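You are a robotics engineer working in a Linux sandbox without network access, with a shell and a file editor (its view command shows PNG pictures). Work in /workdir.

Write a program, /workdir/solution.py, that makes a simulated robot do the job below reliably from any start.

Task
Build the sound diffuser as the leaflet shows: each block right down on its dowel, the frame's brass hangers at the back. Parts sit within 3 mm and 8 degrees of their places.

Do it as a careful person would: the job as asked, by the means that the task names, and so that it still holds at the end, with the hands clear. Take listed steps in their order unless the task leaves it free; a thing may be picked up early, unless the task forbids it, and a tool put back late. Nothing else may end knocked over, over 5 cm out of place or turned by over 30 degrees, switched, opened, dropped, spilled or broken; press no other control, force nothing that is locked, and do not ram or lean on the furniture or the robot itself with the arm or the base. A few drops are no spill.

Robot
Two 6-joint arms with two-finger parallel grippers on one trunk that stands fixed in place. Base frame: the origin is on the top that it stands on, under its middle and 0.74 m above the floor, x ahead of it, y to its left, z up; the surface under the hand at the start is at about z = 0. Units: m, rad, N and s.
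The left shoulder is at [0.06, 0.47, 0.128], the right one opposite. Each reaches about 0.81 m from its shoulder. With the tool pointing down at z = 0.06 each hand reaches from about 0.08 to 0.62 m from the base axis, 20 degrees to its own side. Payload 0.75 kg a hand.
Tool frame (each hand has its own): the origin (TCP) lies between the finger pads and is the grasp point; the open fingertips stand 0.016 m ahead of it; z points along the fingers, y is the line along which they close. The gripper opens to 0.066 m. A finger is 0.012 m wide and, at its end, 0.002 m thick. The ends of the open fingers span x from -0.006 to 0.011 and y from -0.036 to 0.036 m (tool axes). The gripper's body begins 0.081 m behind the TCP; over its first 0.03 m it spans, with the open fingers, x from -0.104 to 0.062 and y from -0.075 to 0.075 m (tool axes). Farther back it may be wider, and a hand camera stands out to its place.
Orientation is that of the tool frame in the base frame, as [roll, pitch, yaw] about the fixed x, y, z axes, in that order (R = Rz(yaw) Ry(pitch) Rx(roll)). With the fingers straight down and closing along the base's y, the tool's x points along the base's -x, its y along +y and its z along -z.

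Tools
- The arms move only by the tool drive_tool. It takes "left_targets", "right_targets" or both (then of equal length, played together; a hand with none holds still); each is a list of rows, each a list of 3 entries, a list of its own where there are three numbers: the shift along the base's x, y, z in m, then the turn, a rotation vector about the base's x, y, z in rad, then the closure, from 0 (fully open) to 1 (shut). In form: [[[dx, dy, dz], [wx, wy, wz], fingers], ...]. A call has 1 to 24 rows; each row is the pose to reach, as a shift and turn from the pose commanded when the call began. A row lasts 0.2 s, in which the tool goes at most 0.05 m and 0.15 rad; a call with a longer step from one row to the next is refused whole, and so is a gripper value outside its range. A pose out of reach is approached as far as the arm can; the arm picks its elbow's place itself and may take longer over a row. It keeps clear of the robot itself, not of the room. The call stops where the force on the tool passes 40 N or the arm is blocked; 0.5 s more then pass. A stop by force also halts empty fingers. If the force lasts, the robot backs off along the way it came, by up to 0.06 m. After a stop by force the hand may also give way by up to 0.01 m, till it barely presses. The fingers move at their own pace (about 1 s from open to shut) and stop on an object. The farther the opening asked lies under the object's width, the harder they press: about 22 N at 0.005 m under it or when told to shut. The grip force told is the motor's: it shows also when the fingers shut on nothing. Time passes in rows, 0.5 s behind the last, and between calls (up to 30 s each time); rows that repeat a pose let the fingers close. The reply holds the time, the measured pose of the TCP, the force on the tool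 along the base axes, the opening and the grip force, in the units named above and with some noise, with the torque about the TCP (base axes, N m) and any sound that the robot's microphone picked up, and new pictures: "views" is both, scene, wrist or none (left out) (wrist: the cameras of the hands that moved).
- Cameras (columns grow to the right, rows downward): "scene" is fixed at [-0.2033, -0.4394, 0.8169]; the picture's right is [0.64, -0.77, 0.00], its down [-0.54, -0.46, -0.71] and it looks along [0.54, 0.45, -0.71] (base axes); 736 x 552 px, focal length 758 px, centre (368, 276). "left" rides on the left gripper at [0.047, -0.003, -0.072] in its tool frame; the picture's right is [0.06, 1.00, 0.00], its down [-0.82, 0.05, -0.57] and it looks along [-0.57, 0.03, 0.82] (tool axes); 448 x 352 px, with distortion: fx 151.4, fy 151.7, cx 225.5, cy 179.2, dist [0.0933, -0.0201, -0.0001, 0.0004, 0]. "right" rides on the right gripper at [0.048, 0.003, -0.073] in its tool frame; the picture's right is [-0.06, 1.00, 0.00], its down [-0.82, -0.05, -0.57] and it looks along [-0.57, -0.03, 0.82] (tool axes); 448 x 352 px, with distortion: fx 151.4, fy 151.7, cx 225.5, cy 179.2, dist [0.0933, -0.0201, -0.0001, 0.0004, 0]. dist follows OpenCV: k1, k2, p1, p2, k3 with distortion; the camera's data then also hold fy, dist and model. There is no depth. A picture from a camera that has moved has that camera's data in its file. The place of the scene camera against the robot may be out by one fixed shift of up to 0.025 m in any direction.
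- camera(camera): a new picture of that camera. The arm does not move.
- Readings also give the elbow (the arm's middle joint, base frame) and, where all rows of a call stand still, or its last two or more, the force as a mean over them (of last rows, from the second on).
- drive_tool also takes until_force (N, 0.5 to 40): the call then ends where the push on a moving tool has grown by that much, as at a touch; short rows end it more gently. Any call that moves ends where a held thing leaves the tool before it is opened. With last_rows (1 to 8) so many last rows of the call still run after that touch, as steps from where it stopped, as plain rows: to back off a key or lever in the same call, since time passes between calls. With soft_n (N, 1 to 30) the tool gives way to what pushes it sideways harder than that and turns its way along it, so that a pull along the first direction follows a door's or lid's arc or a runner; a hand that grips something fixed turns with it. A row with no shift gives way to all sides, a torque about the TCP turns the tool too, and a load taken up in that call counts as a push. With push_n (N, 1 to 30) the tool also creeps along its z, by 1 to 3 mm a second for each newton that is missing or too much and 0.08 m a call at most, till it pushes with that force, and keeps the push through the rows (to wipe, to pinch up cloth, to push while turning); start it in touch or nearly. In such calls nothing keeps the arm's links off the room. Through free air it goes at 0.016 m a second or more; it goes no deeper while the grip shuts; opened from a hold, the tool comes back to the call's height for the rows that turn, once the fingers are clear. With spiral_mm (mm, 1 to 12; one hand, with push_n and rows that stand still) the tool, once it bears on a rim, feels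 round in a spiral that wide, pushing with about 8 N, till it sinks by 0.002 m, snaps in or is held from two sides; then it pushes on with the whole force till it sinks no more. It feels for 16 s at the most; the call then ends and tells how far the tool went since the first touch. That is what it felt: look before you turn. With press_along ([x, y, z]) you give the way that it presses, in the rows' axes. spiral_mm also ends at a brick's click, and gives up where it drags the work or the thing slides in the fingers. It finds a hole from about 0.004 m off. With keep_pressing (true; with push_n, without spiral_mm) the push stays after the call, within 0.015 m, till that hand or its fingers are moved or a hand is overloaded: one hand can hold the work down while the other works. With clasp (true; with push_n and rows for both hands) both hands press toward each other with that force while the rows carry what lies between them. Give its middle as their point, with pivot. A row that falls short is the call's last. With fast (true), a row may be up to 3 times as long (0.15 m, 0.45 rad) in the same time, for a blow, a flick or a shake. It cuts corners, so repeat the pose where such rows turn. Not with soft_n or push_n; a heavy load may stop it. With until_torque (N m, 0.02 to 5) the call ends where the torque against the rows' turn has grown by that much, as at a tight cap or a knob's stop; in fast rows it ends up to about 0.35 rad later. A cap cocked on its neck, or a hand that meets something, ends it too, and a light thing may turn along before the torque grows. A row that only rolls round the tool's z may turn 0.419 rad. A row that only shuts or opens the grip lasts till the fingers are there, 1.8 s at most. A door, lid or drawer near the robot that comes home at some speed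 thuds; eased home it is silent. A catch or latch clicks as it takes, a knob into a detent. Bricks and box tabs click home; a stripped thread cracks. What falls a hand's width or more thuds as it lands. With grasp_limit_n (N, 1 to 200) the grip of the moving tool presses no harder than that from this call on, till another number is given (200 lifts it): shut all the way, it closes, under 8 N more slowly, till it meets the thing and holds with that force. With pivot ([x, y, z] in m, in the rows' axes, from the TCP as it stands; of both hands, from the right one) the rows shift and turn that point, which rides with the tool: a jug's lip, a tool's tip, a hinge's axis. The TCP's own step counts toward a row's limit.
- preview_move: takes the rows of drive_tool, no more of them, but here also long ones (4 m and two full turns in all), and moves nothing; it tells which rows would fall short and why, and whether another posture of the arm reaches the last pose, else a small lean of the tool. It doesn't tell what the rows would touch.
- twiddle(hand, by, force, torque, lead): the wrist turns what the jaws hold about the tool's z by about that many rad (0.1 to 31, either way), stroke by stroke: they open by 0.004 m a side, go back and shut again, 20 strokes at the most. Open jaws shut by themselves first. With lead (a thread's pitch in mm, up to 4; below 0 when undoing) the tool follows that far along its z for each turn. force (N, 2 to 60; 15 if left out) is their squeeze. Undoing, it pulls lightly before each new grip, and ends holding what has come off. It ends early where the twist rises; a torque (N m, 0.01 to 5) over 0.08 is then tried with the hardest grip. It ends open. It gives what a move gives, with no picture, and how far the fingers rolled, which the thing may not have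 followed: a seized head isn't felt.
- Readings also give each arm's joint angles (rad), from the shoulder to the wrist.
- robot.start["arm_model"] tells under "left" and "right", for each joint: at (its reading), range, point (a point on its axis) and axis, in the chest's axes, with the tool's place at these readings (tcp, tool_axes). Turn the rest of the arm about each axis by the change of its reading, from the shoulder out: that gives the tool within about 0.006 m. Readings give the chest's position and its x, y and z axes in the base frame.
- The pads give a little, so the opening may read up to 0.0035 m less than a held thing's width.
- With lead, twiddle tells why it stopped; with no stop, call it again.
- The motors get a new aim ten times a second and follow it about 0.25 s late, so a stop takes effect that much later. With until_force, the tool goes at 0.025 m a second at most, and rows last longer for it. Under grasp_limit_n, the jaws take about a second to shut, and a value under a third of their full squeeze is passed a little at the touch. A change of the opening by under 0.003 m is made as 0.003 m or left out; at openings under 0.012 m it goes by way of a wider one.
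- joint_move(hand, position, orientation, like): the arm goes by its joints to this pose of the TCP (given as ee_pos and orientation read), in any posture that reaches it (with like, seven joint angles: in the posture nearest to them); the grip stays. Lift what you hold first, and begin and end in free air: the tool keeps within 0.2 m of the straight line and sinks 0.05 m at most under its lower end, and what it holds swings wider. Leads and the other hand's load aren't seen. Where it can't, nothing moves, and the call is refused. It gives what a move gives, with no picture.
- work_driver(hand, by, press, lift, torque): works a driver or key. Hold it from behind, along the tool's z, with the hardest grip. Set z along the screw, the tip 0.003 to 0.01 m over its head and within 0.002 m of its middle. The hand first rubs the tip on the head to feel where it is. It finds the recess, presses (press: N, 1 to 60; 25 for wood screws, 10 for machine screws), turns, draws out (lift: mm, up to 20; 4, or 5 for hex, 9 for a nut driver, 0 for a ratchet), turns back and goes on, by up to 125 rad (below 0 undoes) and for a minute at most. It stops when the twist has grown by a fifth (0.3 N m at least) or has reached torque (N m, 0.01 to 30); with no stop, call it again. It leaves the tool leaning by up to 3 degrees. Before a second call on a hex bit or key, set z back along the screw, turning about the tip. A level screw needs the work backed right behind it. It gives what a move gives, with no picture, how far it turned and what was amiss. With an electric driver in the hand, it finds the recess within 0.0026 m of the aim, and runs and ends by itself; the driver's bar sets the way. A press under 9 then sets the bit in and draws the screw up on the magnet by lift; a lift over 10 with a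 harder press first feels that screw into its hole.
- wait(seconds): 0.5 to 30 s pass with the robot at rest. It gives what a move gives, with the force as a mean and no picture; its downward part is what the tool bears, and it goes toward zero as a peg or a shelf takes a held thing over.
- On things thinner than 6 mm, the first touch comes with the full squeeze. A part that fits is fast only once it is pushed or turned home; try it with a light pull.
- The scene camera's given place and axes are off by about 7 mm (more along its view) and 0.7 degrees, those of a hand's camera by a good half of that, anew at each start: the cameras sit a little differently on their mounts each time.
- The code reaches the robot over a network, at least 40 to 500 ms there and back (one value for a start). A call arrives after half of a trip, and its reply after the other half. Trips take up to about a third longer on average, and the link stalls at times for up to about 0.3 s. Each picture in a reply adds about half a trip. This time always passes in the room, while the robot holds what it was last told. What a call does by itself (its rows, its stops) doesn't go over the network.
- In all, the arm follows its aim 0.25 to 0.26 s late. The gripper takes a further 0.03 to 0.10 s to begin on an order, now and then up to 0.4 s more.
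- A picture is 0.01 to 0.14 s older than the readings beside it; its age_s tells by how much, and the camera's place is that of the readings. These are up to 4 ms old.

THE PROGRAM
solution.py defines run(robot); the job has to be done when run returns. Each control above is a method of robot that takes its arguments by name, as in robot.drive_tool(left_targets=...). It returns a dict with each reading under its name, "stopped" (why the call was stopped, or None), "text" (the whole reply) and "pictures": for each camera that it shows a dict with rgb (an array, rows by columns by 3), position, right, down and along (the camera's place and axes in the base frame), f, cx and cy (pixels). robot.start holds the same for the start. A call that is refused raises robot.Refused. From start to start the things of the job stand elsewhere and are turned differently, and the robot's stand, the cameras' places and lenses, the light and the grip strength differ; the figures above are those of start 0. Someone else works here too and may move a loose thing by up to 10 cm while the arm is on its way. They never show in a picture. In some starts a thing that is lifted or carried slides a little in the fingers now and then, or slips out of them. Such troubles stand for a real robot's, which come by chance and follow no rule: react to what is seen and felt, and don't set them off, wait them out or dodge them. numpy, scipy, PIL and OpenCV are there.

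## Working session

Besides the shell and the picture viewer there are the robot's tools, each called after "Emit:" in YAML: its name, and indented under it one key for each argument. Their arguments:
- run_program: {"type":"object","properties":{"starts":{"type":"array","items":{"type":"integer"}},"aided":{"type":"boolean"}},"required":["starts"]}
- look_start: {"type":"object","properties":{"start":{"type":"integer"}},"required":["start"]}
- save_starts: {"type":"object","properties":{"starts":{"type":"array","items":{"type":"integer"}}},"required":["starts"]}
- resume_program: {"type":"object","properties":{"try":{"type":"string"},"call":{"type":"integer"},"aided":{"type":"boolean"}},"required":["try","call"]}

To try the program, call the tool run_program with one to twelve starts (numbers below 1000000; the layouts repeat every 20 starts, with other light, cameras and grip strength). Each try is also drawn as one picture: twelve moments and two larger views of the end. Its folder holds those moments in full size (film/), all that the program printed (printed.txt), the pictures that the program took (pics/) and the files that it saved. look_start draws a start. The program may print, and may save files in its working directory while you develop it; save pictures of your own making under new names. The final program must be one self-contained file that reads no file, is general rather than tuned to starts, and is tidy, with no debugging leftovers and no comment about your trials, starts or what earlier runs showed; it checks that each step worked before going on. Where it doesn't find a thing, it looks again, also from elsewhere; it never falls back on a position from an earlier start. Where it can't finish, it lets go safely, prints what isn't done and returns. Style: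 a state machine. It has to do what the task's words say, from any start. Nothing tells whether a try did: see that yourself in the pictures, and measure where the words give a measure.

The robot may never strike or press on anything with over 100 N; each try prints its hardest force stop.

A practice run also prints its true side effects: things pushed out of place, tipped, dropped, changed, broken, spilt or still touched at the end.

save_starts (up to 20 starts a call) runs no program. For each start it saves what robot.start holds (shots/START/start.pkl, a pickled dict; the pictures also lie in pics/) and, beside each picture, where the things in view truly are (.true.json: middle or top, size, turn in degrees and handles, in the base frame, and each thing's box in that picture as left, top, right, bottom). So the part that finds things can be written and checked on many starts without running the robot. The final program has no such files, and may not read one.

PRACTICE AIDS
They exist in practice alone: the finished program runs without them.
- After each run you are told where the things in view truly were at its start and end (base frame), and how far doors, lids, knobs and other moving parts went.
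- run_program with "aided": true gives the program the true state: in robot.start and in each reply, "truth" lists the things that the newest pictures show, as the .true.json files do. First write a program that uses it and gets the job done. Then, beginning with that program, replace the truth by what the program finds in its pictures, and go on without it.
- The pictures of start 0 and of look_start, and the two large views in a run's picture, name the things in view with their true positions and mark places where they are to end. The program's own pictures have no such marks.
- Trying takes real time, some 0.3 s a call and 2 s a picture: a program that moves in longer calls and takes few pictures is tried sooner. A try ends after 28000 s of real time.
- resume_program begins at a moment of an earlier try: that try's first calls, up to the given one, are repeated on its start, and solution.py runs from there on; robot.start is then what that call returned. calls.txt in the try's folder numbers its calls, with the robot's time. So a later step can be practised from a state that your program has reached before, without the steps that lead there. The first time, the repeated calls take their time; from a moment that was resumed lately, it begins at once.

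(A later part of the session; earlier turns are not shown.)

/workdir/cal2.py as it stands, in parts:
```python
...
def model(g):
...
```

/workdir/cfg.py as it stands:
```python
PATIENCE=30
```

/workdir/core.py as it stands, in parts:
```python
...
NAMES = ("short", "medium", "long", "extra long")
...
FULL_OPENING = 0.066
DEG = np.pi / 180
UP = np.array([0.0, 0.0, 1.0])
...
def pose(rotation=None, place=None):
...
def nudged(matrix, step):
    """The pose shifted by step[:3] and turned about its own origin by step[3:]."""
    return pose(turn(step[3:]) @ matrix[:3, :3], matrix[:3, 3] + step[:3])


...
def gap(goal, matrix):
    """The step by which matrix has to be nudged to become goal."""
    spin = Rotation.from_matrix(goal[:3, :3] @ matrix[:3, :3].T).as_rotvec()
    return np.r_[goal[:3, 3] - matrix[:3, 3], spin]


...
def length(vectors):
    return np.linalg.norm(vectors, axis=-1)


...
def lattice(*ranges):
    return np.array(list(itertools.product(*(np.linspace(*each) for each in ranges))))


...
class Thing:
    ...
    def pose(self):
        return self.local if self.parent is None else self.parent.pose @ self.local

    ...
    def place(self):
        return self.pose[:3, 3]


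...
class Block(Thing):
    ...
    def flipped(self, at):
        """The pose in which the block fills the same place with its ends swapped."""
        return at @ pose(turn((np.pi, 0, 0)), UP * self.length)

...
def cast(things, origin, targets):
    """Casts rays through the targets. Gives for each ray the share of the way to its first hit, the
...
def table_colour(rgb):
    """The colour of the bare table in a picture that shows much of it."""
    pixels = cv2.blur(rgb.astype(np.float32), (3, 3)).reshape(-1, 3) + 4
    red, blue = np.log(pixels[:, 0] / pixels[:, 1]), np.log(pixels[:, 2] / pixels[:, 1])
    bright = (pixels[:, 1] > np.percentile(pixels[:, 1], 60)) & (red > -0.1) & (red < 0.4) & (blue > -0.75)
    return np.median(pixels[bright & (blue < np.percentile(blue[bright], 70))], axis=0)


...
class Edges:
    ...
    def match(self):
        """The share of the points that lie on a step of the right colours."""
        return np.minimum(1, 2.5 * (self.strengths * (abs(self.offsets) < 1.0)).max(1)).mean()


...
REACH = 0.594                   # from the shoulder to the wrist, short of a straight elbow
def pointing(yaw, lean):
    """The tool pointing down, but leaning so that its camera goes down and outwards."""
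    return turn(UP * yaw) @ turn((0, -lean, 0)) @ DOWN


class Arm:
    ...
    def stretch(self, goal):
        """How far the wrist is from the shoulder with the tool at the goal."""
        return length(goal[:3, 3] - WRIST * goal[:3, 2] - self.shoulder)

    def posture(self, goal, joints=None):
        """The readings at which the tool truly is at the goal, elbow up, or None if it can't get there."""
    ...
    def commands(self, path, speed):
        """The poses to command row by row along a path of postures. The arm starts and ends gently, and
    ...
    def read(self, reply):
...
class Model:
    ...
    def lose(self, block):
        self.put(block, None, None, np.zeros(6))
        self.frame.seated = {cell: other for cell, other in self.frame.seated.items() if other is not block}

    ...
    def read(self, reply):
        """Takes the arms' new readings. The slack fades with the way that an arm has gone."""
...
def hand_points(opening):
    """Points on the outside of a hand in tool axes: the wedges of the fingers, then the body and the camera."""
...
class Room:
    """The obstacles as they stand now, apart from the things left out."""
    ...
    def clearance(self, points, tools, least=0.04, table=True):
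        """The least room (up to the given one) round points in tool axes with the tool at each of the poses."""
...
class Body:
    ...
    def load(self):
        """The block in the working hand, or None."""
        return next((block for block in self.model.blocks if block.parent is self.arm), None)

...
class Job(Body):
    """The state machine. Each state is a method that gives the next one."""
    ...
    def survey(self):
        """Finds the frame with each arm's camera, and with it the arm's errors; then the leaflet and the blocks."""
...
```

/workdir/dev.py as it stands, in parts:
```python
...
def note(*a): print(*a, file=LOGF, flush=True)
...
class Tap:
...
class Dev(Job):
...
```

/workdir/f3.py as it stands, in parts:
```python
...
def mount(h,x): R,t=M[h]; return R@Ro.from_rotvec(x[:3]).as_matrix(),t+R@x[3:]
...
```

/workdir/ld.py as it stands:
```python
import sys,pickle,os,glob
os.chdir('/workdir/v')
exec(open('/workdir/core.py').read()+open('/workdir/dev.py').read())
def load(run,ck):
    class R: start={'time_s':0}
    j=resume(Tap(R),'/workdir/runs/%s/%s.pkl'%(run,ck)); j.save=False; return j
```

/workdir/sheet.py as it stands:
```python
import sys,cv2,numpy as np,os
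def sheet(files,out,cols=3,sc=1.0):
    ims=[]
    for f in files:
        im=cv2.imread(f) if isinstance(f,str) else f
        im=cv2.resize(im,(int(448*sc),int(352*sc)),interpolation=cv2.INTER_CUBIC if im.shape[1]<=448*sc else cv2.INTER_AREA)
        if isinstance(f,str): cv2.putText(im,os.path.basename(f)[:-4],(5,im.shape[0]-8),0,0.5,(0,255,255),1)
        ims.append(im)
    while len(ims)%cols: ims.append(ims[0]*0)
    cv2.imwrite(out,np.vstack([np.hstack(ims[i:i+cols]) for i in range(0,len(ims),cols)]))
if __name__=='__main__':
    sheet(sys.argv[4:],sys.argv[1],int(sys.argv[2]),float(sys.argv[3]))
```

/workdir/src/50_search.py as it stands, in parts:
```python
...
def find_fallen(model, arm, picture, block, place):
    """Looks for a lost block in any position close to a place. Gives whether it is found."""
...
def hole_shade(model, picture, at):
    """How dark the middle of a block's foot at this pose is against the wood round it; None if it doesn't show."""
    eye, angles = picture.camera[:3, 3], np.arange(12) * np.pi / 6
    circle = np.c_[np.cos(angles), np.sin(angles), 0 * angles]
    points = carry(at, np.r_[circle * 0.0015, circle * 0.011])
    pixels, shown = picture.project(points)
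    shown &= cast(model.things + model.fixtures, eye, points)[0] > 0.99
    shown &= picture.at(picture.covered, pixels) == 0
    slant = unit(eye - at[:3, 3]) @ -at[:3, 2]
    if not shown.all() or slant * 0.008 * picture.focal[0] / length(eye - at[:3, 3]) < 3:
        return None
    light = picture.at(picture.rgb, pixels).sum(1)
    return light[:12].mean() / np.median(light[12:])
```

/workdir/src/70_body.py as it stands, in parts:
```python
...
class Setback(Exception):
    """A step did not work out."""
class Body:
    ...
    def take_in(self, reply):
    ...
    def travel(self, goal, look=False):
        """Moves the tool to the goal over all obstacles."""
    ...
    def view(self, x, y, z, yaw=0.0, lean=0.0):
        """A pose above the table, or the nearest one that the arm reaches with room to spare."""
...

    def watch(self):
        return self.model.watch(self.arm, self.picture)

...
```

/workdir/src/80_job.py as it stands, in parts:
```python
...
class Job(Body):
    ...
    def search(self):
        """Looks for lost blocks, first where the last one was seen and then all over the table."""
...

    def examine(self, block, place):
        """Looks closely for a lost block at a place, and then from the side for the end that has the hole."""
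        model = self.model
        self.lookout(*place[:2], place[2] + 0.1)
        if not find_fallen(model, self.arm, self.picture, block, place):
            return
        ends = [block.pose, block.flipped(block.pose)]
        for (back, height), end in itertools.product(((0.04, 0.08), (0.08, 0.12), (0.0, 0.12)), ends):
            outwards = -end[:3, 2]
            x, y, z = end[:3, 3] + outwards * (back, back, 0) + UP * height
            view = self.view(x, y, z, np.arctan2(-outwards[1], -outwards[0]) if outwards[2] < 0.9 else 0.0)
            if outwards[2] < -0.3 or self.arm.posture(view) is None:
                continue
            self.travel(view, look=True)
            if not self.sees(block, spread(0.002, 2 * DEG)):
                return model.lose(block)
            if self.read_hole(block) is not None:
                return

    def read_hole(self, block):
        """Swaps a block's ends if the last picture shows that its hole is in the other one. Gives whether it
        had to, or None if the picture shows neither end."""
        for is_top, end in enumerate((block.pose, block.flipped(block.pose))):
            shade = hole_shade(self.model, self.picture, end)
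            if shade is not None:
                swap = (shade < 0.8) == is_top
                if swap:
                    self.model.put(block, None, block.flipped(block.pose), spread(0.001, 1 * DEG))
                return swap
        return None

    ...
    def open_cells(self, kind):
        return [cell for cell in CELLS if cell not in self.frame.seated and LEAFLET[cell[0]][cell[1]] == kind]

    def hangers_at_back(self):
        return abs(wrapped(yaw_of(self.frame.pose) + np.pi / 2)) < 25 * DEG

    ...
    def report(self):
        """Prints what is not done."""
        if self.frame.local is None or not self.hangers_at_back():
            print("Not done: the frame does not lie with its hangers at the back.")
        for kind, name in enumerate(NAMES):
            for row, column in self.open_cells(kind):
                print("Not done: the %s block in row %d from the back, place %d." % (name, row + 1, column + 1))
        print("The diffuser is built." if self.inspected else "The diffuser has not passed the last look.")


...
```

Emit:
resume_program:
  try: "014_start1"
  call: 19
  aided: true

```text
start 1: the program ran to its end; ended at 513 s after 151 calls; force stops 0; side effects: none; picture: runs/016_start1/film.png
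truly, at the start (base frame, m): diffuser frame middle [0.313, 0.093, 0.016], turned -88.0 degrees; extra long block middle [0.391, 0.449, 0.057], turned -86.0 degrees; extra long block middle [0.416, -0.098, 0.057], turned 78.0 degrees; extra long block middle [0.393, 0.38, 0.057], turned -85.0 degrees; long block middle [0.402, -0.17, 0.044], turned -95.0 degrees; long block middle [0.395, 0.308, 0.044], turned -92.0 degrees; extra long block middle [0.401, -0.238, 0.057], turned -92.0 degrees; medium block middle [0.32, 0.444, 0.032], turned -90.0 degrees; long block middle [0.331, -0.1, 0.044], turned -93.0 degrees; long block middle [0.322, 0.373, 0.044], turned -93.0 degrees; medium block middle [0.329, -0.172, 0.032], turned -95.0 degrees; medium block middle [0.327, 0.304, 0.032], turned -83.0 degrees; medium block middle [0.33, -0.24, 0.032], turned -87.0 degrees; medium block middle [0.248, 0.439, 0.032], turned -91.0 degrees; short block middle [0.261, -0.1, 0.019], turned -91.0 degrees; short block middle [0.251, 0.371, 0.019], turned -83.0 degrees
truly, at the end (base frame, m): diffuser frame middle [0.313, 0.093, 0.016], turned -88.0 degrees; extra long block middle [0.391, 0.449, 0.057], turned -86.0 degrees; extra long block middle [0.416, -0.098, 0.057], turned 78.0 degrees; extra long block middle [0.098, 0.199, 0.053], turned 1.0 degrees; long block middle [0.402, -0.17, 0.044], turned -95.0 degrees; long block middle [0.137, 0.1, 0.04], turned -90.0 degrees; extra long block middle [0.401, -0.238, 0.057], turned -92.0 degrees; medium block middle [0.117, -0.12, 0.028], turned -135.0 degrees; long block middle [0.331, -0.1, 0.044], turned -93.0 degrees; long block middle [0.322, 0.373, 0.044], turned -93.0 degrees; medium block middle [0.329, -0.172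, 0.032], turned -95.0 degrees; medium block middle [0.327, 0.304, 0.032], turned -83.0 degrees; medium block middle [0.33, -0.24, 0.032], turned -87.0 degrees; medium block middle [0.248, 0.439, 0.032], turned -91.0 degrees; short block middle [0.261, -0.1, 0.019], turned -91.0 degrees; short block middle [0.251, 0.371, 0.019], turned -83.0 degrees
Setback: the block is not where it was
Not done: the short block in row 1 from the back, place 4.
Not done: the short block in row 2 from the back, place 1.
Not done: the short block in row 2 from the back, place 5.
Not done: the short block in row 3 from the back, place 3.
Not done: the short block in row 3 from the back, place 6.
Not done: the medium block in row 1 from the back, place 2.
Not done: the medium block in row 1 from the back, place 6.
Not done: the medium block in row 2 from the back, place 4.
Not done: the medium block in row 3 from the back, place 1.
Not done: the medium block in row 3 from the back, place 5.
Not done: the long block in row 1 from the back, place 3.
Not done: the long block in row 2 from the back, place 2.
Not done: the long block in row 2 from the back, place 6.
Not done: the long block in row 3 from the back, place 4.
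Not done: the extra long block in row 1 from the back, place 1.
Not done: the extra long block in row 1 from the back, place 5.
Not done: the extra long block in row 2 from the back, place 3.
Not done: the extra long block in row 3 from the back, place 2.
The diffuser has not passed the last look.
seated 0 calls 151
```

```bash
cd /workdir; grep -E "^==|LAY|DETOUR|EXAMINE|FOUND|hole|truth|SETB|SOUND|STOPP" runs/016_start1/log.txt | grep -vE "== (grasp|bring|set_down|approach)|hole .*\[None, 1\.|hole .*\[None, 0\.9" | sed 's/ frame \[0.313.*//; s/np.float32//g' | cut -c1-140
```

```text
   LAY 0 [0.1  0.11 0.02] 0.8 lean 40.00000000000001
      hole short [None, (0.9824886)] False
   truth [0.251, 0.371, 0.019] yaw -83.0 tilt 0 est-true [  7.  -71.1  29.8]
== release call 29 t 92 real 91 cpu 8
   truth [0.261, -0.1, 0.019] yaw -91.0 tilt 0 est-true [-146.4  220.8    0.3]
== recover call 31 t 95 real 96 cpu 8
== search call 34 t 104 real 104 cpu 10
   EXAMINE short [104. 123.  18.]
      hole short [None, None] None
      hole short [None, (0.9481263)] False
   FOUND [110. 120.  19.] axis [0.69 0.72 0.  ]
   truth [0.261, -0.1, 0.019] yaw -91.0 tilt 0 est-true [-146.3  221.1    0.5]
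   DETOUR True 0.20988862000000097 [0.13 0.   0.  ] lean 40.00000000000001
      hole short [None, (1.0162755)] False
   truth [0.261, -0.1, 0.019] yaw -91.0 tilt 0 est-true [-145.9  220.    31.4]
== release call 48 t 155 real 166 cpu 23
   truth [0.261, -0.1, 0.019] yaw -91.0 tilt 0 est-true [-124.9   98.    -3.2]
   LAY 1 [0.14 0.07 0.02] 2.0 lean 59.99999999999998
      hole medium [None, (1.0081195)] False
   truth [0.321, 0.443, 0.061] yaw -90.0 tilt 1 est-true [ 1.2  1.3 -0.6]
== release call 62 t 191 real 207 cpu 27
   truth [0.137, 0.098, 0.019] yaw -65.0 tilt 90 est-true [-1.3  1.7  2.6]
== recover call 64 t 194 real 210 cpu 28
== search call 68 t 205 real 222 cpu 29
   EXAMINE medium [132.  99.  21.]
      hole medium [(0.5938619), None] False
   FOUND [131.  98.  20.] axis [-0.41  0.91 -0.  ]
   truth [0.137, 0.098, 0.019] yaw -65.0 tilt 90 est-true [-0.6  1.   0.8]
   DETOUR True 0.8990859499999999 [ 0.11 -0.12  0.  ] lean 49.99999999999999
      hole medium [None, None] None
   truth [0.136, 0.097, 0.051] yaw -113.0 tilt 90 est-true [-0.5  1.5  1.1]
== release call 84 t 253 real 278 cpu 38
   truth [0.117, -0.12, 0.028] yaw -135.0 tilt 0 est-true [-1.6  0.5  0.6]
   LAY 2 [ 0.14 -0.11  0.02] 7.141592653589793 lean 59.99999999999998
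      hole long [None, (0.9925582)] False
   truth [0.394, 0.308, 0.072] yaw -92.0 tilt 1 est-true [ 0.6  1.4 -0.2]
== release call 95 t 284 real 314 cpu 42
   truth [0.177, -0.082, 0.019] yaw 49.0 tilt 90 est-true [-1.3  0.8  1.3]
== recover call 97 t 287 real 317 cpu 42
== search call 100 t 293 real 324 cpu 44
   EXAMINE long [170. -82.  19.]
      hole long [None, None] None
      hole long [None, (1.0502555)] False
   FOUND [170. -82.  20.] axis [ 0.65  0.76 -0.  ]
   truth [0.177, -0.082, 0.019] yaw 49.0 tilt 90 est-true [-1.1  1.   0.6]
   DETOUR True 1.017903429999997 [0.13 0.1  0.  ] lean 49.99999999999999
      hole long [None, None] None
   truth [0.177, -0.082, 0.095] yaw 92.0 tilt 90 est-true [-0.5  0.3  1.3]
== release call 117 t 349 real 391 cpu 54
   truth [0.137, 0.1, 0.04] yaw -90.0 tilt 0 est-true [-0.   1.   0.3]
   LAY 3 [ 0.45 -0.05  0.02] 1.5 lean 59.99999999999998
      hole extra long [None, (1.0612533)] False
   truth [0.392, 0.379, 0.085] yaw -84.0 tilt 0 est-true [ 0.6  0.7 -0.9]
== release call 128 t 378 real 423 cpu 56
   truth [0.458, -0.001, 0.019] yaw 86.0 tilt 90 est-true [-0.4  0.8  0.2]
== recover call 130 t 380 real 426 cpu 56
== search call 133 t 388 real 435 cpu 58
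   EXAMINE extra long [450.  -2.  23.]
      hole extra long [None, (1.0122633)] False
   FOUND [440. -10.  30.] axis [-0.36  0.37  0.86]
   truth [0.458, -0.001, 0.019] yaw 86.0 tilt 90 est-true [-12.3  -8.9  11.2]
   DETOUR True 1.0788490899999985 [0.09 0.2  0.  ] lean 0.0
   SETBACK approach the block is not where it was
== recover call 140 t 419 real 468 cpu 66
== search call 143 t 426 real 476 cpu 67
   EXAMINE extra long [452.  -2.  16.]
      hole extra long [None, None] None
      hole extra long [None, None] None
      hole extra long [None, None] None
      hole extra long [None, None] None
      hole extra long [None, None] None
      hole extra long [None, None] None
   FOUND [451.  -1.  19.] axis [ 0.07  1.   -0.  ]
   truth [0.458, -0.001, 0.019] yaw 86.0 tilt 90 est-true [-0.7  0.5 -0.5]
   DETOUR True 0.3605613399999896 [0.09 0.2  0.  ] lean 59.99999999999998
      hole extra long [None, (0.9920028)] False
   truth [0.458, 0.0, 0.045] yaw -103.0 tilt 90 est-true [-0.6  0.2  0.5]
== release call 167 t 507 real 556 cpu 77
   truth [0.098, 0.199, 0.053] yaw 1.0 tilt 0 est-true [-1.8  1.4 -0.5]
== finish call 169 t 509 real 559 cpu 77
```

```bash
cd /workdir; ls runs/016_start1/ | grep -E "o_(03[5-9]|04[0-3]|06[89]|07[0-3]|10[1-6]|13[3-9]|14[0-9]|15)" | tr '\n' ' '; cd runs/016_start1; python3 ../../sheet.py ../../v/a.png 3 1 o_035.jpg o_038.jpg o_072.jpg o_136.jpg o_137.jpg o_140.jpg o_146.jpg o_148.jpg o_150.jpg
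```

```text
o_035.jpg o_036.jpg o_037.jpg o_039.jpg o_040.jpg o_042.jpg o_068.jpg o_069.jpg o_070.jpg o_072.jpg o_073.jpg o_102.jpg o_103.jpg o_104.jpg o_106.jpg o_133.jpg o_135.jpg o_136.jpg o_137.jpg o_139.jpg o_140.jpg o_143.jpg o_145.jpg o_146.jpg o_147.jpg o_149.jpg o_151.jpg o_153.jpg o_155.jpg o_157.jpg o_159.jpg [ WARN:0@0.012] global loadsave.cpp:275 findDecoder imread_('o_038.jpg'): can't open/read file: check file path/integrity
Traceback (most recent call last):
  File "/workdir/runs/016_start1/../../sheet.py", line 12, in <module>
    sheet(sys.argv[4:],sys.argv[1],int(sys.argv[2]),float(sys.argv[3]))
    ~~~~~^^^^^^^^^^^^^^^^^^^^^^^^^^^^^^^^^^^^^^^^^^^^^^^^^^^^^^^^^^^^^^
  File "/workdir/runs/016_start1/../../sheet.py", line 6, in sheet
    im=cv2.resize(im,(int(448*sc),int(352*sc)),interpolation=cv2.INTER_CUBIC if im.shape[1]<=448*sc else cv2.INTER_AREA)
                                                                                ^^^^^^^^
AttributeError: 'NoneType' object has no attribute 'shape'
```

```bash
cd /workdir/runs/016_start1; python3 ../../sheet.py ../../v/a.png 3 1 o_036.jpg o_040.jpg o_072.jpg o_136.jpg o_137.jpg o_139.jpg o_146.jpg o_147.jpg o_149.jpg
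```

```text
(no output)
```

View /workdir/v/a.png

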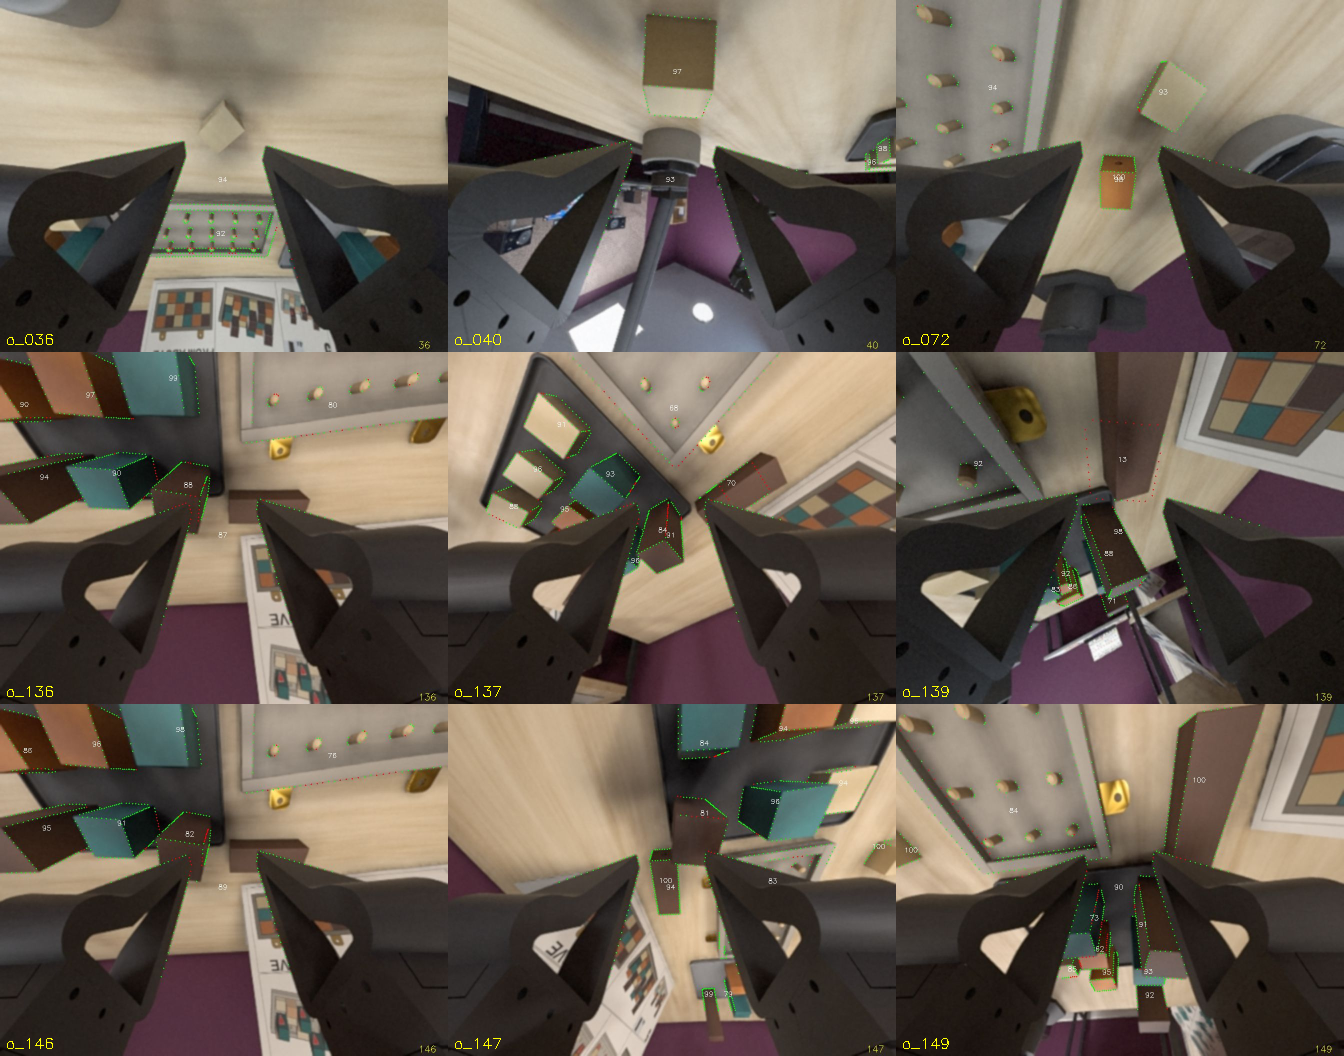

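```bash
cd /workdir; cat > s1.py <<'E'
import pickle,sys,numpy as np
for run,n in (('014_start1',93),('014_start3',123)):
    c=pickle.load(open('runs/%s/calls.pkl'%run,'rb'))
    for k in (n-2,n-1,n):
        name,a,r=c[k]; print(k,r['time_s'],r['left_ee_pos'],r['left_opening'],len(a['left_targets']))
    print(np.round([x[0] for x in a['left_targets'][:8]],3).tolist()); print(r['text'][:400])
E
python3 s1.py
```

```text
91 206.9 [0.2477, 0.4387, 0.05] 0.0376 2
92 208.4 [0.2463, 0.4377, 0.0806] 0.0376 4
93 210.3 [0.2471, 0.3316, 0.1425] 0.0 11
[[-0.003, -0.009, 0.009], [-0.008, -0.026, 0.025], [-0.01, -0.053, 0.045], [-0.005, -0.085, 0.059], [0.003, -0.121, 0.063], [0.008, -0.156, 0.062], [0.01, -0.191, 0.055], [0.009, -0.225, 0.045]]
time_s: 210.3
left_ee_pos: [0.2471, 0.3316, 0.1425]
left_orientation: [-3.122, 0.246, -3.088]
left_contact_force: [-2.2, 2.1, -0.3]
left_torque: [0.07, 0.11, 0.02]
left_opening: 0.0
left_grasp_force: 16.3
left_joint angles: [0.78, -0.506, 0.0, 2.358, -0.187, 1.117, 0.899]
left_elbow: [-0.006, 0.5359, 0.4189]
right_ee_pos: [0.2758, -0.4248, 0.2474]
right_orientation: [-3.107, 0.028, -3.077]
right_c
121 292.5 [0.3324, 0.4595, 0.0591] 0.0373 2
122 294.0 [0.3322, 0.4601, 0.0899] 0.0373 4
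123 296.5 [0.3312, 0.4502, 0.156] 0.0 19
[[-0.0, 0.0, 0.011], [-0.001, 0.0, 0.031], [-0.002, 0.001, 0.051], [-0.002, 0.001, 0.061], [-0.003, -0.008, 0.066], [-0.006, -0.023, 0.075], [-0.011, -0.047, 0.087], [-0.014, -0.071, 0.094]]
time_s: 296.5
left_ee_pos: [0.3312, 0.4502, 0.156]
left_orientation: [3.084, 0.209, 2.965]
left_contact_force: [-0.2, -1.0, -2.7]
left_torque: [-0.03, -0.12, -0.02]
left_opening: 0.0
left_grasp_force: 22.4
left_joint angles: [0.103, -0.394, 0.0, 2.224, -0.047, 1.1, -0.051]
left_elbow: [-0.0001, 0.4759, 0.428]
right_ee_pos: [0.2715, -0.4162, 0.2492]
right_orientation: [3.127, 0.017, -3.107]
right_c
```

```bash
cd /workdir; python3 - <<'E'
def sub(path, old, new, count=1):
    t=open(path).read()
    assert old in t, (path, old[:60])
    open(path,'w').write(t.replace(old,new,count))
def cut(path,a,b,new):
    t=open(path).read(); i=t.index(a); j=t.index(b,i) if b else len(t)
    open(path,'w').write(t[:i]+new+t[j:])
cut('src/80_job.py','    def examine(','    def read_hole','''    def examine(self, block, place):
        """Looks closely for a lost block at a place. Then checks it from the side, and finds the end with the hole."""
        if not (self.gaze(place, UP, (0.17, 0.21, 0.25)) and find_fallen(self.model, self.arm, self.picture, block, place)):
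            return
        for end in sorted((block.pose, block.flipped(block.pose)), key=lambda end: end[2, 2]):
            if end[2, 2] < 0.3 and self.gaze(end[:3, 3], -end[:3, 2], (0.13, 0.16, 0.2), (20, 35, 50)):
                if (block.match or 0) < 0.72:
                    return self.model.lose(block)
                if self.read_hole(block) is not None:
                    return

''')
sub('src/70_body.py','''    def watch(self):''','''    def gaze(self, target, normal, distances, leans=(0, 20, 35)):
        """Takes in a picture of a point from as nearly along a normal as may be. Gives whether it could."""
        arm, room, views = self.arm, Room(self.model), []
        for yaw, lean, way in itertools.product(np.arange(-6, 6) * 30 * DEG, leans, distances):
            axes = pointing(yaw, lean * DEG)
            goal = pose(axes, target - axes @ (arm.mount[:3, 3] + UP * way))
            eye = target - axes[:, 2] * way
            hidden = cast(self.model.things, eye, target + lattice(*[(-0.012, 0.012, 2)] * 3))[0] < 1 - 0.03 / way
            views.append((axes[:, 2] @ normal + 3 * way + 0.05 * abs(yaw) + hidden.mean(), goal))
        for _, goal in sorted(views, key=lambda view: view[0])[:60]:
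            if (arm.stretch(goal) < REACH - 0.01 and room.clearance(hand_points(FULL_OPENING), [goal]) > 0.015
                    and arm.posture(goal) is not None):
                self.travel(goal, look=True)
                self.watch()
                return True
        return False

    def watch(self):''')
sub('src/50_search.py','''    shown &= cast(model.things + model.fixtures, eye, points)[0] > 0.99''','''    shown &= cast(model.things, eye, points)[0] > 0.99''')
sub('src/80_job.py','''        if self.frame.local is None or not self.hangers_at_back():
            print("Not done: the frame does not lie with its hangers at the back.")
        for kind, name in enumerate(NAMES):
            for row, column in self.open_cells(kind):
                print("Not done: the %s block in row %d from the back, place %d." % (name, row + 1, column + 1))
''','''        if self.frame.local is None or not self.hangers_at_back():
            print("Not done: the frame does not lie with its hangers at the back.")
        for kind, name in enumerate(NAMES):
            if self.open_cells(kind):
                print("Not done: %d of the %s blocks." % (len(self.open_cells(kind)), name))
''')
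E
cat > exp6.py <<'E'

# drops blocks on their way
class Exp(Dev):
    rnd = None; dropped = (); drop = False; share = 0.7; late = 0.3
    def bring(s):
        if s.rnd is None: s.rnd = np.random.default_rng(SEED + int(s.frame.place[0] * 1e4))
        k = len(s.frame.seated)
        if k not in s.dropped and s.cell:
            s.dropped += (k,); s.drop = s.rnd.random() < s.share
        return Dev.bring(s)
    def send(s, commands, look=False):
        if not s.drop: return super().send(commands, look)
        s.drop = False; arm = s.arm
        n = len(commands); k = s.rnd.integers(n // 2, n) if s.rnd.random() < s.late else s.rnd.integers(2, min(n, 6))
        rows = [arm.command]
        for c in commands[:k + 3]:
            st = gap(c, rows[-1]); p = int(max(length(st[:3]) / 0.048, length(st[3:]) / 0.145)) + 1
            rows += [nudged(rows[-1], st * (i + 1) / p) for i in range(p)]
        rows = rows[1:25]; steps = [gap(r, arm.command) for r in rows]
        s.take_in(s.robot.drive_tool(**{arm.name + '_targets': [[st[:3].tolist(), st[3:].tolist(), 1.0 if i < len(steps) - 4 else 0.0] for i, st in enumerate(steps)]}))
        arm.command = nudged(arm.command, steps[-1]); arm.closure = 0.0
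        note('   DROP', NAMES[s.block.kind], k, n, (arm.pose[:3, 3] * 1e3).round())
        raise Setback('dropped')
    def read_hole(s, block):
        return super().read_hole(block)
JOB = Exp
SEED = 0
E
cat > brief.py <<'E'
import sys,re
full='-a' in sys.argv
for d in [a for a in sys.argv[1:] if a[0]!='-']:
    d=d if d.startswith('runs') else 'runs/'+d
    t=open(d+'/log.txt').read(); print(d); S=[];FM=[];MS=[]
    for part in ('call 0 t 0 real\n'+t).split('== choose '):
        L=part.split('\n'); o=L[0].split(' real')[0].replace('call ','c').replace(' t ',' t'); odd=False
        for l in L[1:]:
            if l.startswith('   plan'):
                o+=' '+re.sub(r'\s+',' ',l[8:]).replace('right','R').replace('left','L').replace('extra long','X').replace('medium','M').replace('long','L').replace('short','S').replace('.','').replace('lean ','l').replace('tip ','d'); odd|='-> [' in l
            elif 'SETBACK' in l or 'Error' in l: o+=' !!'+l.strip()[8:70].replace('the ',''); odd=True
            elif 'DROP' in l or 'EXAMINE' in l or 'FOUND' in l: o+=' '+re.sub(r'\s+',' ',l.strip().replace('EXAMINE','ex').replace('. ',' ').replace('.]',']').replace('extra long','X').replace('medium','M').replace('long','L').replace('short','S')); odd=True
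            elif re.match('== (turn_frame|stow|let_go)',l): o+=' '+l.split()[1]; odd=True
            elif 'SEATED' in l: S.append([abs(float(x)) for x in re.findall(r'-?\d+\.\d',l[l.index('['):])]); o+=' ok'
        Fs=[max(abs(float(x)) for x in re.search(r' F \[([^\]]*)\]',l).group(1).split()) for l in L if ' F [' in l]
        ms=[int(x) for l in L if 'WATCH' in l for x in re.findall(r'\*[smlxSMLX](\d+)',l)]
        FM+=Fs; MS+=[min(ms)] if ms else []
        if odd or full or len(Fs)>26 or max(Fs or [0])>20: print(' ',o,'n',len(Fs),'F',max(Fs or [0]),'m',min(ms or [0]))
    print('  seats',len(S),'worst',[max(c) for c in zip(*S)],'Fmax',max(FM or [0]),'min*',sorted(MS)[:3],[l for l in t.split('\n') if l.startswith('==')][-1])
E
echo "PATIENCE=8" > cfg.py; python3 build.py dev.py exp6.py cfg.py; python3 brief.py 014_start1
```

```text
runs/014_start1
  c87 t199 L M [243 440 3] -> (2, 0) l15 d270 !!bring left arm was stopped: stopped in row 5 (left hand):  n 8 F 4.0 m 91
  c308 t632 R X [411 -99 4] -> [110 0 0] l15 d270 n 9 F 6.7 m 95
  seats 18 worst [0.9, 1.3, 0.7, 1.0, 0.7, 0.5] Fmax 17.2 min* [66, 69, 70] == finish call 342 t 706 real 976 cpu 75
```

Emit:
run_program:
  starts: [10,6]
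  aided: true

```text
start 10: the program ran to its end; ended at 355 s after 146 calls; force stops 0; side effects: none; picture: runs/017_start10/film.png
truly, at the start (base frame, m): diffuser frame middle [0.288, 0.112, 0.016], turned 97.0 degrees; extra long block middle [0.391, 0.461, 0.057], turned -86.0 degrees; extra long block middle [0.392, -0.095, 0.057], turned -94.0 degrees; extra long block middle [0.394, 0.392, 0.057], turned -84.0 degrees; long block middle [0.396, -0.165, 0.044], turned -94.0 degrees; long block middle [0.397, 0.321, 0.044], turned -91.0 degrees; extra long block middle [0.397, -0.233, 0.057], turned -90.0 degrees; medium block middle [0.321, 0.456, 0.032], turned -90.0 degrees; long block middle [0.323, -0.096, 0.044], turned -91.0 degrees; long block middle [0.323, 0.385, 0.044], turned -92.0 degrees; medium block middle [0.323, -0.168, 0.032], turned -94.0 degrees; medium block middle [0.329, 0.316, 0.032], turned -83.0 degrees; medium block middle [0.326, -0.237, 0.032], turned -86.0 degrees; medium block middle [0.248, 0.45, 0.032], turned -91.0 degrees; short block middle [0.254, -0.098, 0.019], turned -90.0 degrees; short block middle [0.252, 0.382, 0.019], turned -83.0 degrees
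truly, at the end (base frame, m): diffuser frame middle [0.311, 0.117, 0.016], turned -90.0 degrees; extra long block middle [0.391, 0.461, 0.057], turned -86.0 degrees; extra long block middle [0.392, -0.095, 0.057], turned -94.0 degrees; extra long block middle [0.394, 0.392, 0.057], turned -84.0 degrees; long block middle [0.396, -0.165, 0.044], turned -94.0 degrees; long block middle [0.397, 0.321, 0.044], turned -91.0 degrees; extra long block middle [0.397, -0.233, 0.057], turned -90.0 degrees; medium block middle [0.321, 0.456, 0.032], turned -90.0 degrees; long block middle [0.323, -0.096, 0.044], turned -91.0 degrees; long block middle [0.323, 0.385, 0.044], turned -92.0 degrees; medium block middle [0.323, -0.168, 0.032], turned -94.0 degrees; medium block middle [0.329, 0.316, 0.032], turned -83.0 degrees; medium block middle [0.326, -0.237, 0.032], turned -86.0 degrees; medium block middle [0.248, 0.45, 0.032], turned -91.0 degrees; short block middle [0.259, 0.019, 0.03], turned 0.0 degrees; short block middle [0.298, 0.215, 0.03], turned -180.0 degrees
Setback: dropped
Setback: dropped
Setback: dropped
Setback: the block is the wrong way round
Setback: the block is not between the fingers
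Setback: the block is not between the fingers
Setback: the block is not between the fingers
Setback: the block is not between the fingers
Not done: 1 of the short blocks.
Not done: 5 of the medium blocks.
Not done: 4 of the long blocks.
Not done: 4 of the extra long blocks.
The diffuser has not passed the last look.
seated 4 calls 146

start 6: the program ran to its end; ended at 572 s after 212 calls; force stops 0; side effects: none; picture: runs/017_start6/film.png
truly, at the start (base frame, m): diffuser frame middle [0.201, 0.015, 0.016], turned -84.0 degrees; extra long block middle [0.294, 0.369, 0.057], turned 80.0 degrees; extra long block middle [0.312, -0.198, 0.057], turned 57.0 degrees; extra long block middle [0.301, 0.283, 0.057], turned -89.0 degrees; long block middle [0.302, -0.27, 0.044], turned -95.0 degrees; long block middle [0.297, 0.212, 0.044], turned -97.0 degrees; extra long block middle [0.301, -0.338, 0.057], turned -92.0 degrees; medium block middle [0.234, 0.353, 0.032], turned -95.0 degrees; long block middle [0.231, -0.199, 0.044], turned -93.0 degrees; long block middle [0.23, 0.283, 0.044], turned -98.0 degrees; medium block middle [0.229, -0.272, 0.032], turned -95.0 degrees; medium block middle [0.228, 0.213, 0.032], turned -88.0 degrees; medium block middle [0.23, -0.34, 0.032], turned -87.0 degrees; medium block middle [0.161, 0.355, 0.032], turned -96.0 degrees; short block middle [0.161, -0.2, 0.019], turned -91.0 degrees; short block middle [0.159, 0.287, 0.019], turned -88.0 degrees
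truly, at the end (base frame, m): diffuser frame middle [0.201, 0.015, 0.016], turned -84.0 degrees; extra long block middle [0.294, 0.369, 0.057], turned 80.0 degrees; extra long block middle [0.312, -0.198, 0.057], turned 57.0 degrees; extra long block middle [0.301, 0.283, 0.057], turned -89.0 degrees; long block middle [0.302, -0.27, 0.044], turned -95.0 degrees; long block middle [0.297, 0.212, 0.044], turned -97.0 degrees; extra long block middle [0.301, -0.338, 0.057], turned -92.0 degrees; medium block middle [0.234, 0.353, 0.032], turned -95.0 degrees; long block middle [0.23, -0.197, 0.044], turned -98.0 degrees; long block middle [0.23, 0.283, 0.044], turned -98.0 degrees; medium block middle [0.238, -0.08, 0.043], turned 6.0 degrees; medium block middle [0.228, 0.213, 0.032], turned -88.0 degrees; medium block middle [0.156, -0.049, 0.043], turned 6.0 degrees; medium block middle [0.169, 0.318, 0.023], turned -126.0 degrees; short block middle [0.195, -0.045, 0.03], turned 6.0 degrees; short block middle [0.179, 0.111, 0.03], turned -174.0 degrees
Setback: dropped
Setback: dropped
Setback: dropped
Setback: the block is the wrong way round
Setback: dropped
Setback: dropped
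Setback: dropped
Setback: the left arm was stopped: stopped in row 12 (left hand): the arm was blocked (upper arm on something outside); the commanded pose is now the measured one
Setback: the left arm was stopped: stopped in row 12 (left hand): the arm was blocked (upper arm on something outside); the commanded pose is now the measured one
Setback: the left arm was stopped: stopped in row 12 (left hand): the arm was blocked (upper arm on something outside); the commanded pose is now the measured one
Setback: the left arm was stopped: stopped in row 12 (left hand): the arm was blocked (upper arm on something outside); the commanded pose is now the measured one
Setback: the left arm was stopped: stopped in row 12 (left hand): the arm was blocked (upper arm on something outside); the commanded pose is now the measured one
Setback: the left arm was stopped: stopped in row 12 (left hand): the arm was blocked (upper arm on something outside); the commanded pose is now the measured one
Setback: the left arm was stopped: stopped in row 12 (left hand): the arm was blocked (upper arm on something outside); the commanded pose is now the measured one
Not done: 3 of the medium blocks.
Not done: 4 of the long blocks.
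Not done: 4 of the extra long blocks.
The diffuser has not passed the last look.
seated 7 calls 212
```

```bash
cd /workdir; python3 brief.py 017_start10 017_start6
```

```text
runs/017_start10
  c15 t52 turn_frame n 18 F 9.2 m 0
  c36 t98 L S [250 383 4] -> (1, 0) l15 d160 DROP S 3 16 [233 349 105] !!bring dropped n 9 F 3.7 m 86
  c59 t149 L S [257 313 4] -> (2, 2) l15 d195 DROP S 3 9 [256 171 102] !!bring dropped n 8 F 5.4 m 96
  c94 t226 R S [ 251 -238 4] -> (1, 4) l22 d195 DROP S 5 15 [267 -92 163] !!bring dropped n 8 F 7.9 m 96
  c118 t278 R S [ 267 -238 4] -> (0, 3) l22 d160 !!approach block is wrong way round n 3 F 8.4 m 100
  c122 t289 R S [ 267 -238 35] -> [130 -15 19] l130 d61 !!grasp block is not between fingers n 5 F 7.1 m 95
  c128 t305 R S [ 268 -238 34] -> [130 -15 19] l130 d61 !!grasp block is not between fingers n 5 F 7.9 m 98
  c134 t322 R S [ 268 -238 34] -> [130 -15 19] l130 d61 !!grasp block is not between fingers n 5 F 6.5 m 97
  c140 t338 R S [ 268 -238 34] -> [130 -15 19] l130 d61 !!grasp block is not between fingers n 5 F 3.9 m 91
  seats 4 worst [0.2, 0.6, 0.6, 0.8, 1.5, 0.6] Fmax 14.1 min* [81, 83, 83] == finish call 145 t 352 real 483 cpu 56
runs/017_start6
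  c13 t52 R S [ 153 -343 6] -> (2, 5) l0 d160 DROP S 3 14 [ 153 -290 159] !!bring dropped n 10 F 5.8 m 100
  c49 t140 R S [ 157 -273 5] -> (0, 3) l8 d195 DROP S 2 14 [ 171 -232 147] !!bring dropped n 8 F 6.5 m 100
  c72 t195 L S [155 215 4] -> (1, 0) l15 d195 DROP S 13 15 [174 106 87] !!bring dropped n 9 F 6.0 m 96
  c83 t226 L S [142 203 5] -> (1, 0) l15 d195 !!approach block is wrong way round n 3 F 7.2 m 98
  c98 t266 L S [142 204 34] -> [330 15 19] l140 d153 n 10 F 6.7 m 76
  c110 t296 R S [330 16 19] -> [330 0 0] l40 d147 n 10 F 6.6 m 75
  c135 t364 R M [ 225 -275 5] -> (0, 5) l8 d270 DROP M 3 12 [ 211 -214 169] !!bring dropped n 7 F 6.9 m 92
  c157 t421 R M [ 226 -344 5] -> (2, 4) l15 d160 DROP M 9 16 [ 170 -121 157] !!bring dropped n 8 F 6.7 m 99
  c181 t479 L M [158 353 3] -> (2, 0) l30 d270 DROP M 5 39 [138 333 118] !!bring dropped !!search left arm was stopped: stopped in row 12 (left hand) !!search left arm was stopped: stopped in row 12 (left hand) !!search left arm was stopped: stopped in row 12 (left hand) !!search left arm was stopped: stopped in row 12 (left hand) !!search left arm was stopped: stopped in row 12 (left hand) !!search left arm was stopped: stopped in row 12 (left hand) !!search left arm was stopped: stopped in row 12 (left hand) n 22 F 7.4 m 93
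  seats 7 worst [0.5, 1.0, 0.8, 0.7, 0.5, 0.4] Fmax 16.4 min* [75, 75, 76] == finish call 211 t 570 real 736 cpu 82
```

```bash
cd /workdir; sed -n '/== choose call 122/,/== recover/p' runs/017_start10/log.txt | cut -c1-170;  sed -n '/== choose call 181/,/== recover call 19[4-9]/p' runs/017_start6/log.txt | grep -v WATCH| cut -c1-150 | tail -12; cat > s1.py <<'E'
import pickle,sys,numpy as np
c=pickle.load(open('runs/017_start6/calls.pkl','rb'))
print(c[0]['arm_model']['left']['range'])
for k in range(189,194):
    name,a,r=c[k]; print(k,r['time_s'],r['left_ee_pos'],r['left_joint angles'],r['left_elbow'],r['left_contact_force'],bool(r['stopped']))
import glob
for f in glob.glob('runs/01[4-7]*/calls.pkl'):
    c=pickle.load(open(f,'rb'))
    for s in ('left','right'):
        q=np.array([r[s+'_joint angles'] for _,_,r in c[1:]]); print(f[5:16],s,q.min(0).round(1),q.max(0).round(1))
E
python3 s1.py
```

```text
== choose call 122 t 289 real 405 cpu 43
   plan right short [ 267. -238.   35.] -> [130. -15.  19.] lean 130 tip 6.1
== approach call 122 t 289 real 406 cpu 44
   123 t295 r at [ 260 -238   85] err [0.4 -0.7 1.0|0.2 -0.3 -0.2] F [ 1.5  4.  -1.4] op 52.6
   123 WATCH cam [-1.7 -0.6 1.0|-0.3 0.2 0.1] fr [0.2 0.1] 0 x90 l96 m98 x89 l97 m100 *s100 g96 
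      hole short [np.float32(0.42991915), None] False
== grasp call 123 t 295 real 413 cpu 45
   124 t297 r at [ 260 -237   59] err [-0.6 0.4 -0.1|-0.3 0.2 0.2] F [-0.8  0.8  0.9] op 52.6
   125 t298 r at [ 261 -236   29] err [0.1 0.7 -0.4|-0.1 0.1 -0.1] F [-0.5  1.7  2.2] op 52.6
   125 WATCH cam [-0.4 -0.6 -0.1|0.1 0.0 0.1] fr [-0.  0.] 0 l97 m94 x88 m100 *s95 g96 
   125 WATCH cam [0.0 0.0 -0.0|0.0 -0.0 -0.0] fr [-0. -0.] 0 l97 m94 x88 m100 *s96 g96 
   SETBACK grasp the block is not between the fingers
== recover call 125 t 298 real 418 cpu 45
   191 t505 l at [197  29 250] err [2.6 -2.4 0.2|0.0 0.1 -0.0] F [-2.1  7.4 -3.3] op 65.8
== search call 191 t 505 real 670 cpu 69
   STOPPED 192 stopped in row 12 (left hand): the arm was blocked (upper arm on something outside); the commanded pose is now the measured one
   192 t510 l at [116 315 249] err [8.4 -22.9 9.1|1.0 0.3 -0.1] F [ 0.9  1.4 -1.8] op 65.8
   SETBACK search the left arm was stopped: stopped in row 12 (left hand): the arm was blocked (upper arm on something outside); the commanded pose is
== recover call 192 t 510 real 675 cpu 69
   194 t514 l at [195  26 254] err [0.5 -3.0 4.5|-0.5 -0.1 -0.1] F [-2.3  5.6 -2.3] op 65.8
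== search call 194 t 514 real 681 cpu 71
   STOPPED 195 stopped in row 12 (left hand): the arm was blocked (upper arm on something outside); the commanded pose is now the measured one
   195 t520 l at [115 312 253] err [7.8 -26.2 13.4|0.3 0.0 0.1] F [ 0.6  1.3 -1.9] op 65.8
   SETBACK search the left arm was stopped: stopped in row 12 (left hand): the arm was blocked (upper arm on something outside); the commanded pose is
== recover call 195 t 520 real 685 cpu 71
[[-3.05433, 3.05433], [-1.81514, 1.22173], [0.0, 0.0], [0.03491, 3.10669], [-3.05433, 3.05433], [-1.8326, 2.19911], [-3.05433, 3.05433]]
189 499.7 [0.1435, 0.3322, 0.1168] [1.182, -0.291, 0.0, 2.328, -0.124, 1.52, 1.817] [0.049, 0.497, 0.4318] [0.9, 0.1, -0.2] False
190 501.5 [0.1439, 0.3313, 0.1682] [1.18, -0.356, 0.0, 2.199, -0.124, 1.714, 1.796] [0.0411, 0.515, 0.4299] [0.0, 1.1, -3.2] False
191 504.6 [0.1994, 0.0264, 0.2495] [1.278, 0.389, 0.0, 0.958, -0.028, 1.777, 1.307] [0.1089, 0.3082, 0.3831] [-2.1, 7.4, -3.3] False
192 509.7 [0.1216, 0.3145, 0.2473] [1.227, -0.635, 0.0, 2.065, -0.028, 1.71, 1.255] [0.0161, 0.5929, 0.4051] [0.9, 1.4, -1.8] True
193 511.2 [0.1218, 0.3141, 0.2476] [1.227, -0.635, 0.0, 2.065, -0.028, 1.709, 1.255] [0.0161, 0.5929, 0.4051] [0.9, 0.9, -1.6] False
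014_start6/ left [ 0.2 -0.5  0.   0.8 -0.5  0.8 -0.3] [1.5 0.5 0.  2.4 0.1 1.8 1.7]
014_start6/ right [ 0.1 -0.5  0.   0.8 -0.   1.2  0.1] [1.4 0.5 0.  2.  0.  2.  1.4]
014_start3/ left [ 0.1 -0.6  0.   0.7 -0.5  0.7 -2.3] [1.2 0.6 0.  2.7 0.3 1.9 1.9]
014_start3/ right [ 0.2 -0.5  0.   0.6 -0.7  0.7 -2. ] [1.5 0.8 0.  2.3 0.5 1.9 1.8]
017_start10 left [ 0.1 -0.6  0.   0.9 -0.4  0.6 -2.1] [1.2 0.4 0.  2.7 0.4 1.8 1.4]
017_start10 right [ 0.2 -0.5  0.   0.8 -1.3  0.7 -0.5] [1.4 0.7 0.  2.5 0.1 1.8 2.5]
014_start1/ left [ 0.1 -0.7  0.   0.7 -0.4  0.6 -1.1] [1.4 0.6 0.  2.7 0.3 1.8 1.5]
014_start1/ right [ 0.2 -0.5  0.   0.7 -0.6  0.7 -1. ] [1.5 0.8 0.  2.3 0.3 1.8 1.6]
017_start6/ left [ 0.2 -0.7  0.   0.9 -0.8  0.5 -1.8] [1.8 0.5 0.  2.6 1.3 1.8 2.8]
017_start6/ right [ 0.1 -0.6  0.   0.8 -0.3  0.4 -2. ] [1.3 0.7 0.  2.7 1.5 2.  1.8]
016_start1/ left [-0.6 -0.5  0.   0.9 -1.9  0.1 -2.9] [1.7 0.7 0.  2.7 1.3 2.  2.5]
016_start1/ right [ 0.2 -0.5  0.   0.8 -0.   0.1 -2.9] [1.4 0.8 0.  2.  1.8 2.  2.6]
```

View /workdir/runs/017_start6/film.png

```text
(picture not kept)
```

```bash
cd /workdir; cat > s2.py <<'E'
exec(open('/workdir/ld.py').read())
for run in ('017_start6','017_start10','014_start3'):
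    calls=pickle.load(open('/workdir/runs/%s/calls.pkl'%run,'rb'))
    tap=Tap(None,calls[:16]); job=Job(tap)
    g=job.ground; g.points=lattice((0.05,0.6,56),(-0.8,0.8,161),(0,0,1)).reshape(56,161,3); g.bare=np.zeros((56,161),np.uint8)
    try: job.survey()
    except Exception as e: print(e)
    ys=g.points[0,:,1]; n=g.bare.sum(0); print(run,'edge',ys[n>=5].min(),ys[n>=5].max(),n[-22:], n[:35])
E
python3 s2.py; python3 sheet.py v/a.png 2 1.3 runs/017_start10/o_123.jpg runs/017_start10/o_125.jpg runs/017_start6/o_005.jpg runs/017_start10/o_006.jpg
```

```text
017_start6 edge -0.6200000000000001 0.6399999999999999 [27 28 28 28 27 26  0  0  0  0  0  0  0  0  0  0  0  0  0  0  0  0] [ 0  0  0  0  0  0  0  0  0  0  0  0  0  0  0  0  0  0  9 14 18 21 24 24 23 23 23 23 20 20 20 20 19 21 23]
017_start10 edge -0.51 0.74 [34 35 35 34 33 32 31 31 30 29 27 26 23 20 16 11  0  0  0  0  0  0] [ 0  0  0  0  0  0  0  0  0  0  0  0  0  0  0  0  0  0  0  0  0  0  0  0  0  0  0  0  0 12 16 20 23 25 26]
'NoneType' object has no attribute 'drive_tool'
014_start3 edge -0.53 0.74 [33 34 34 33 32 32 30 29 29 28 27 26 24 20 16  5  0  0  0  0  0  0] [ 0  0  0  0  0  0  0  0  0  0  0  0  0  0  0  0  0  0  0  0  0  0  0  0  0  0  0  5 10 11 12 13 14 18 23]
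```

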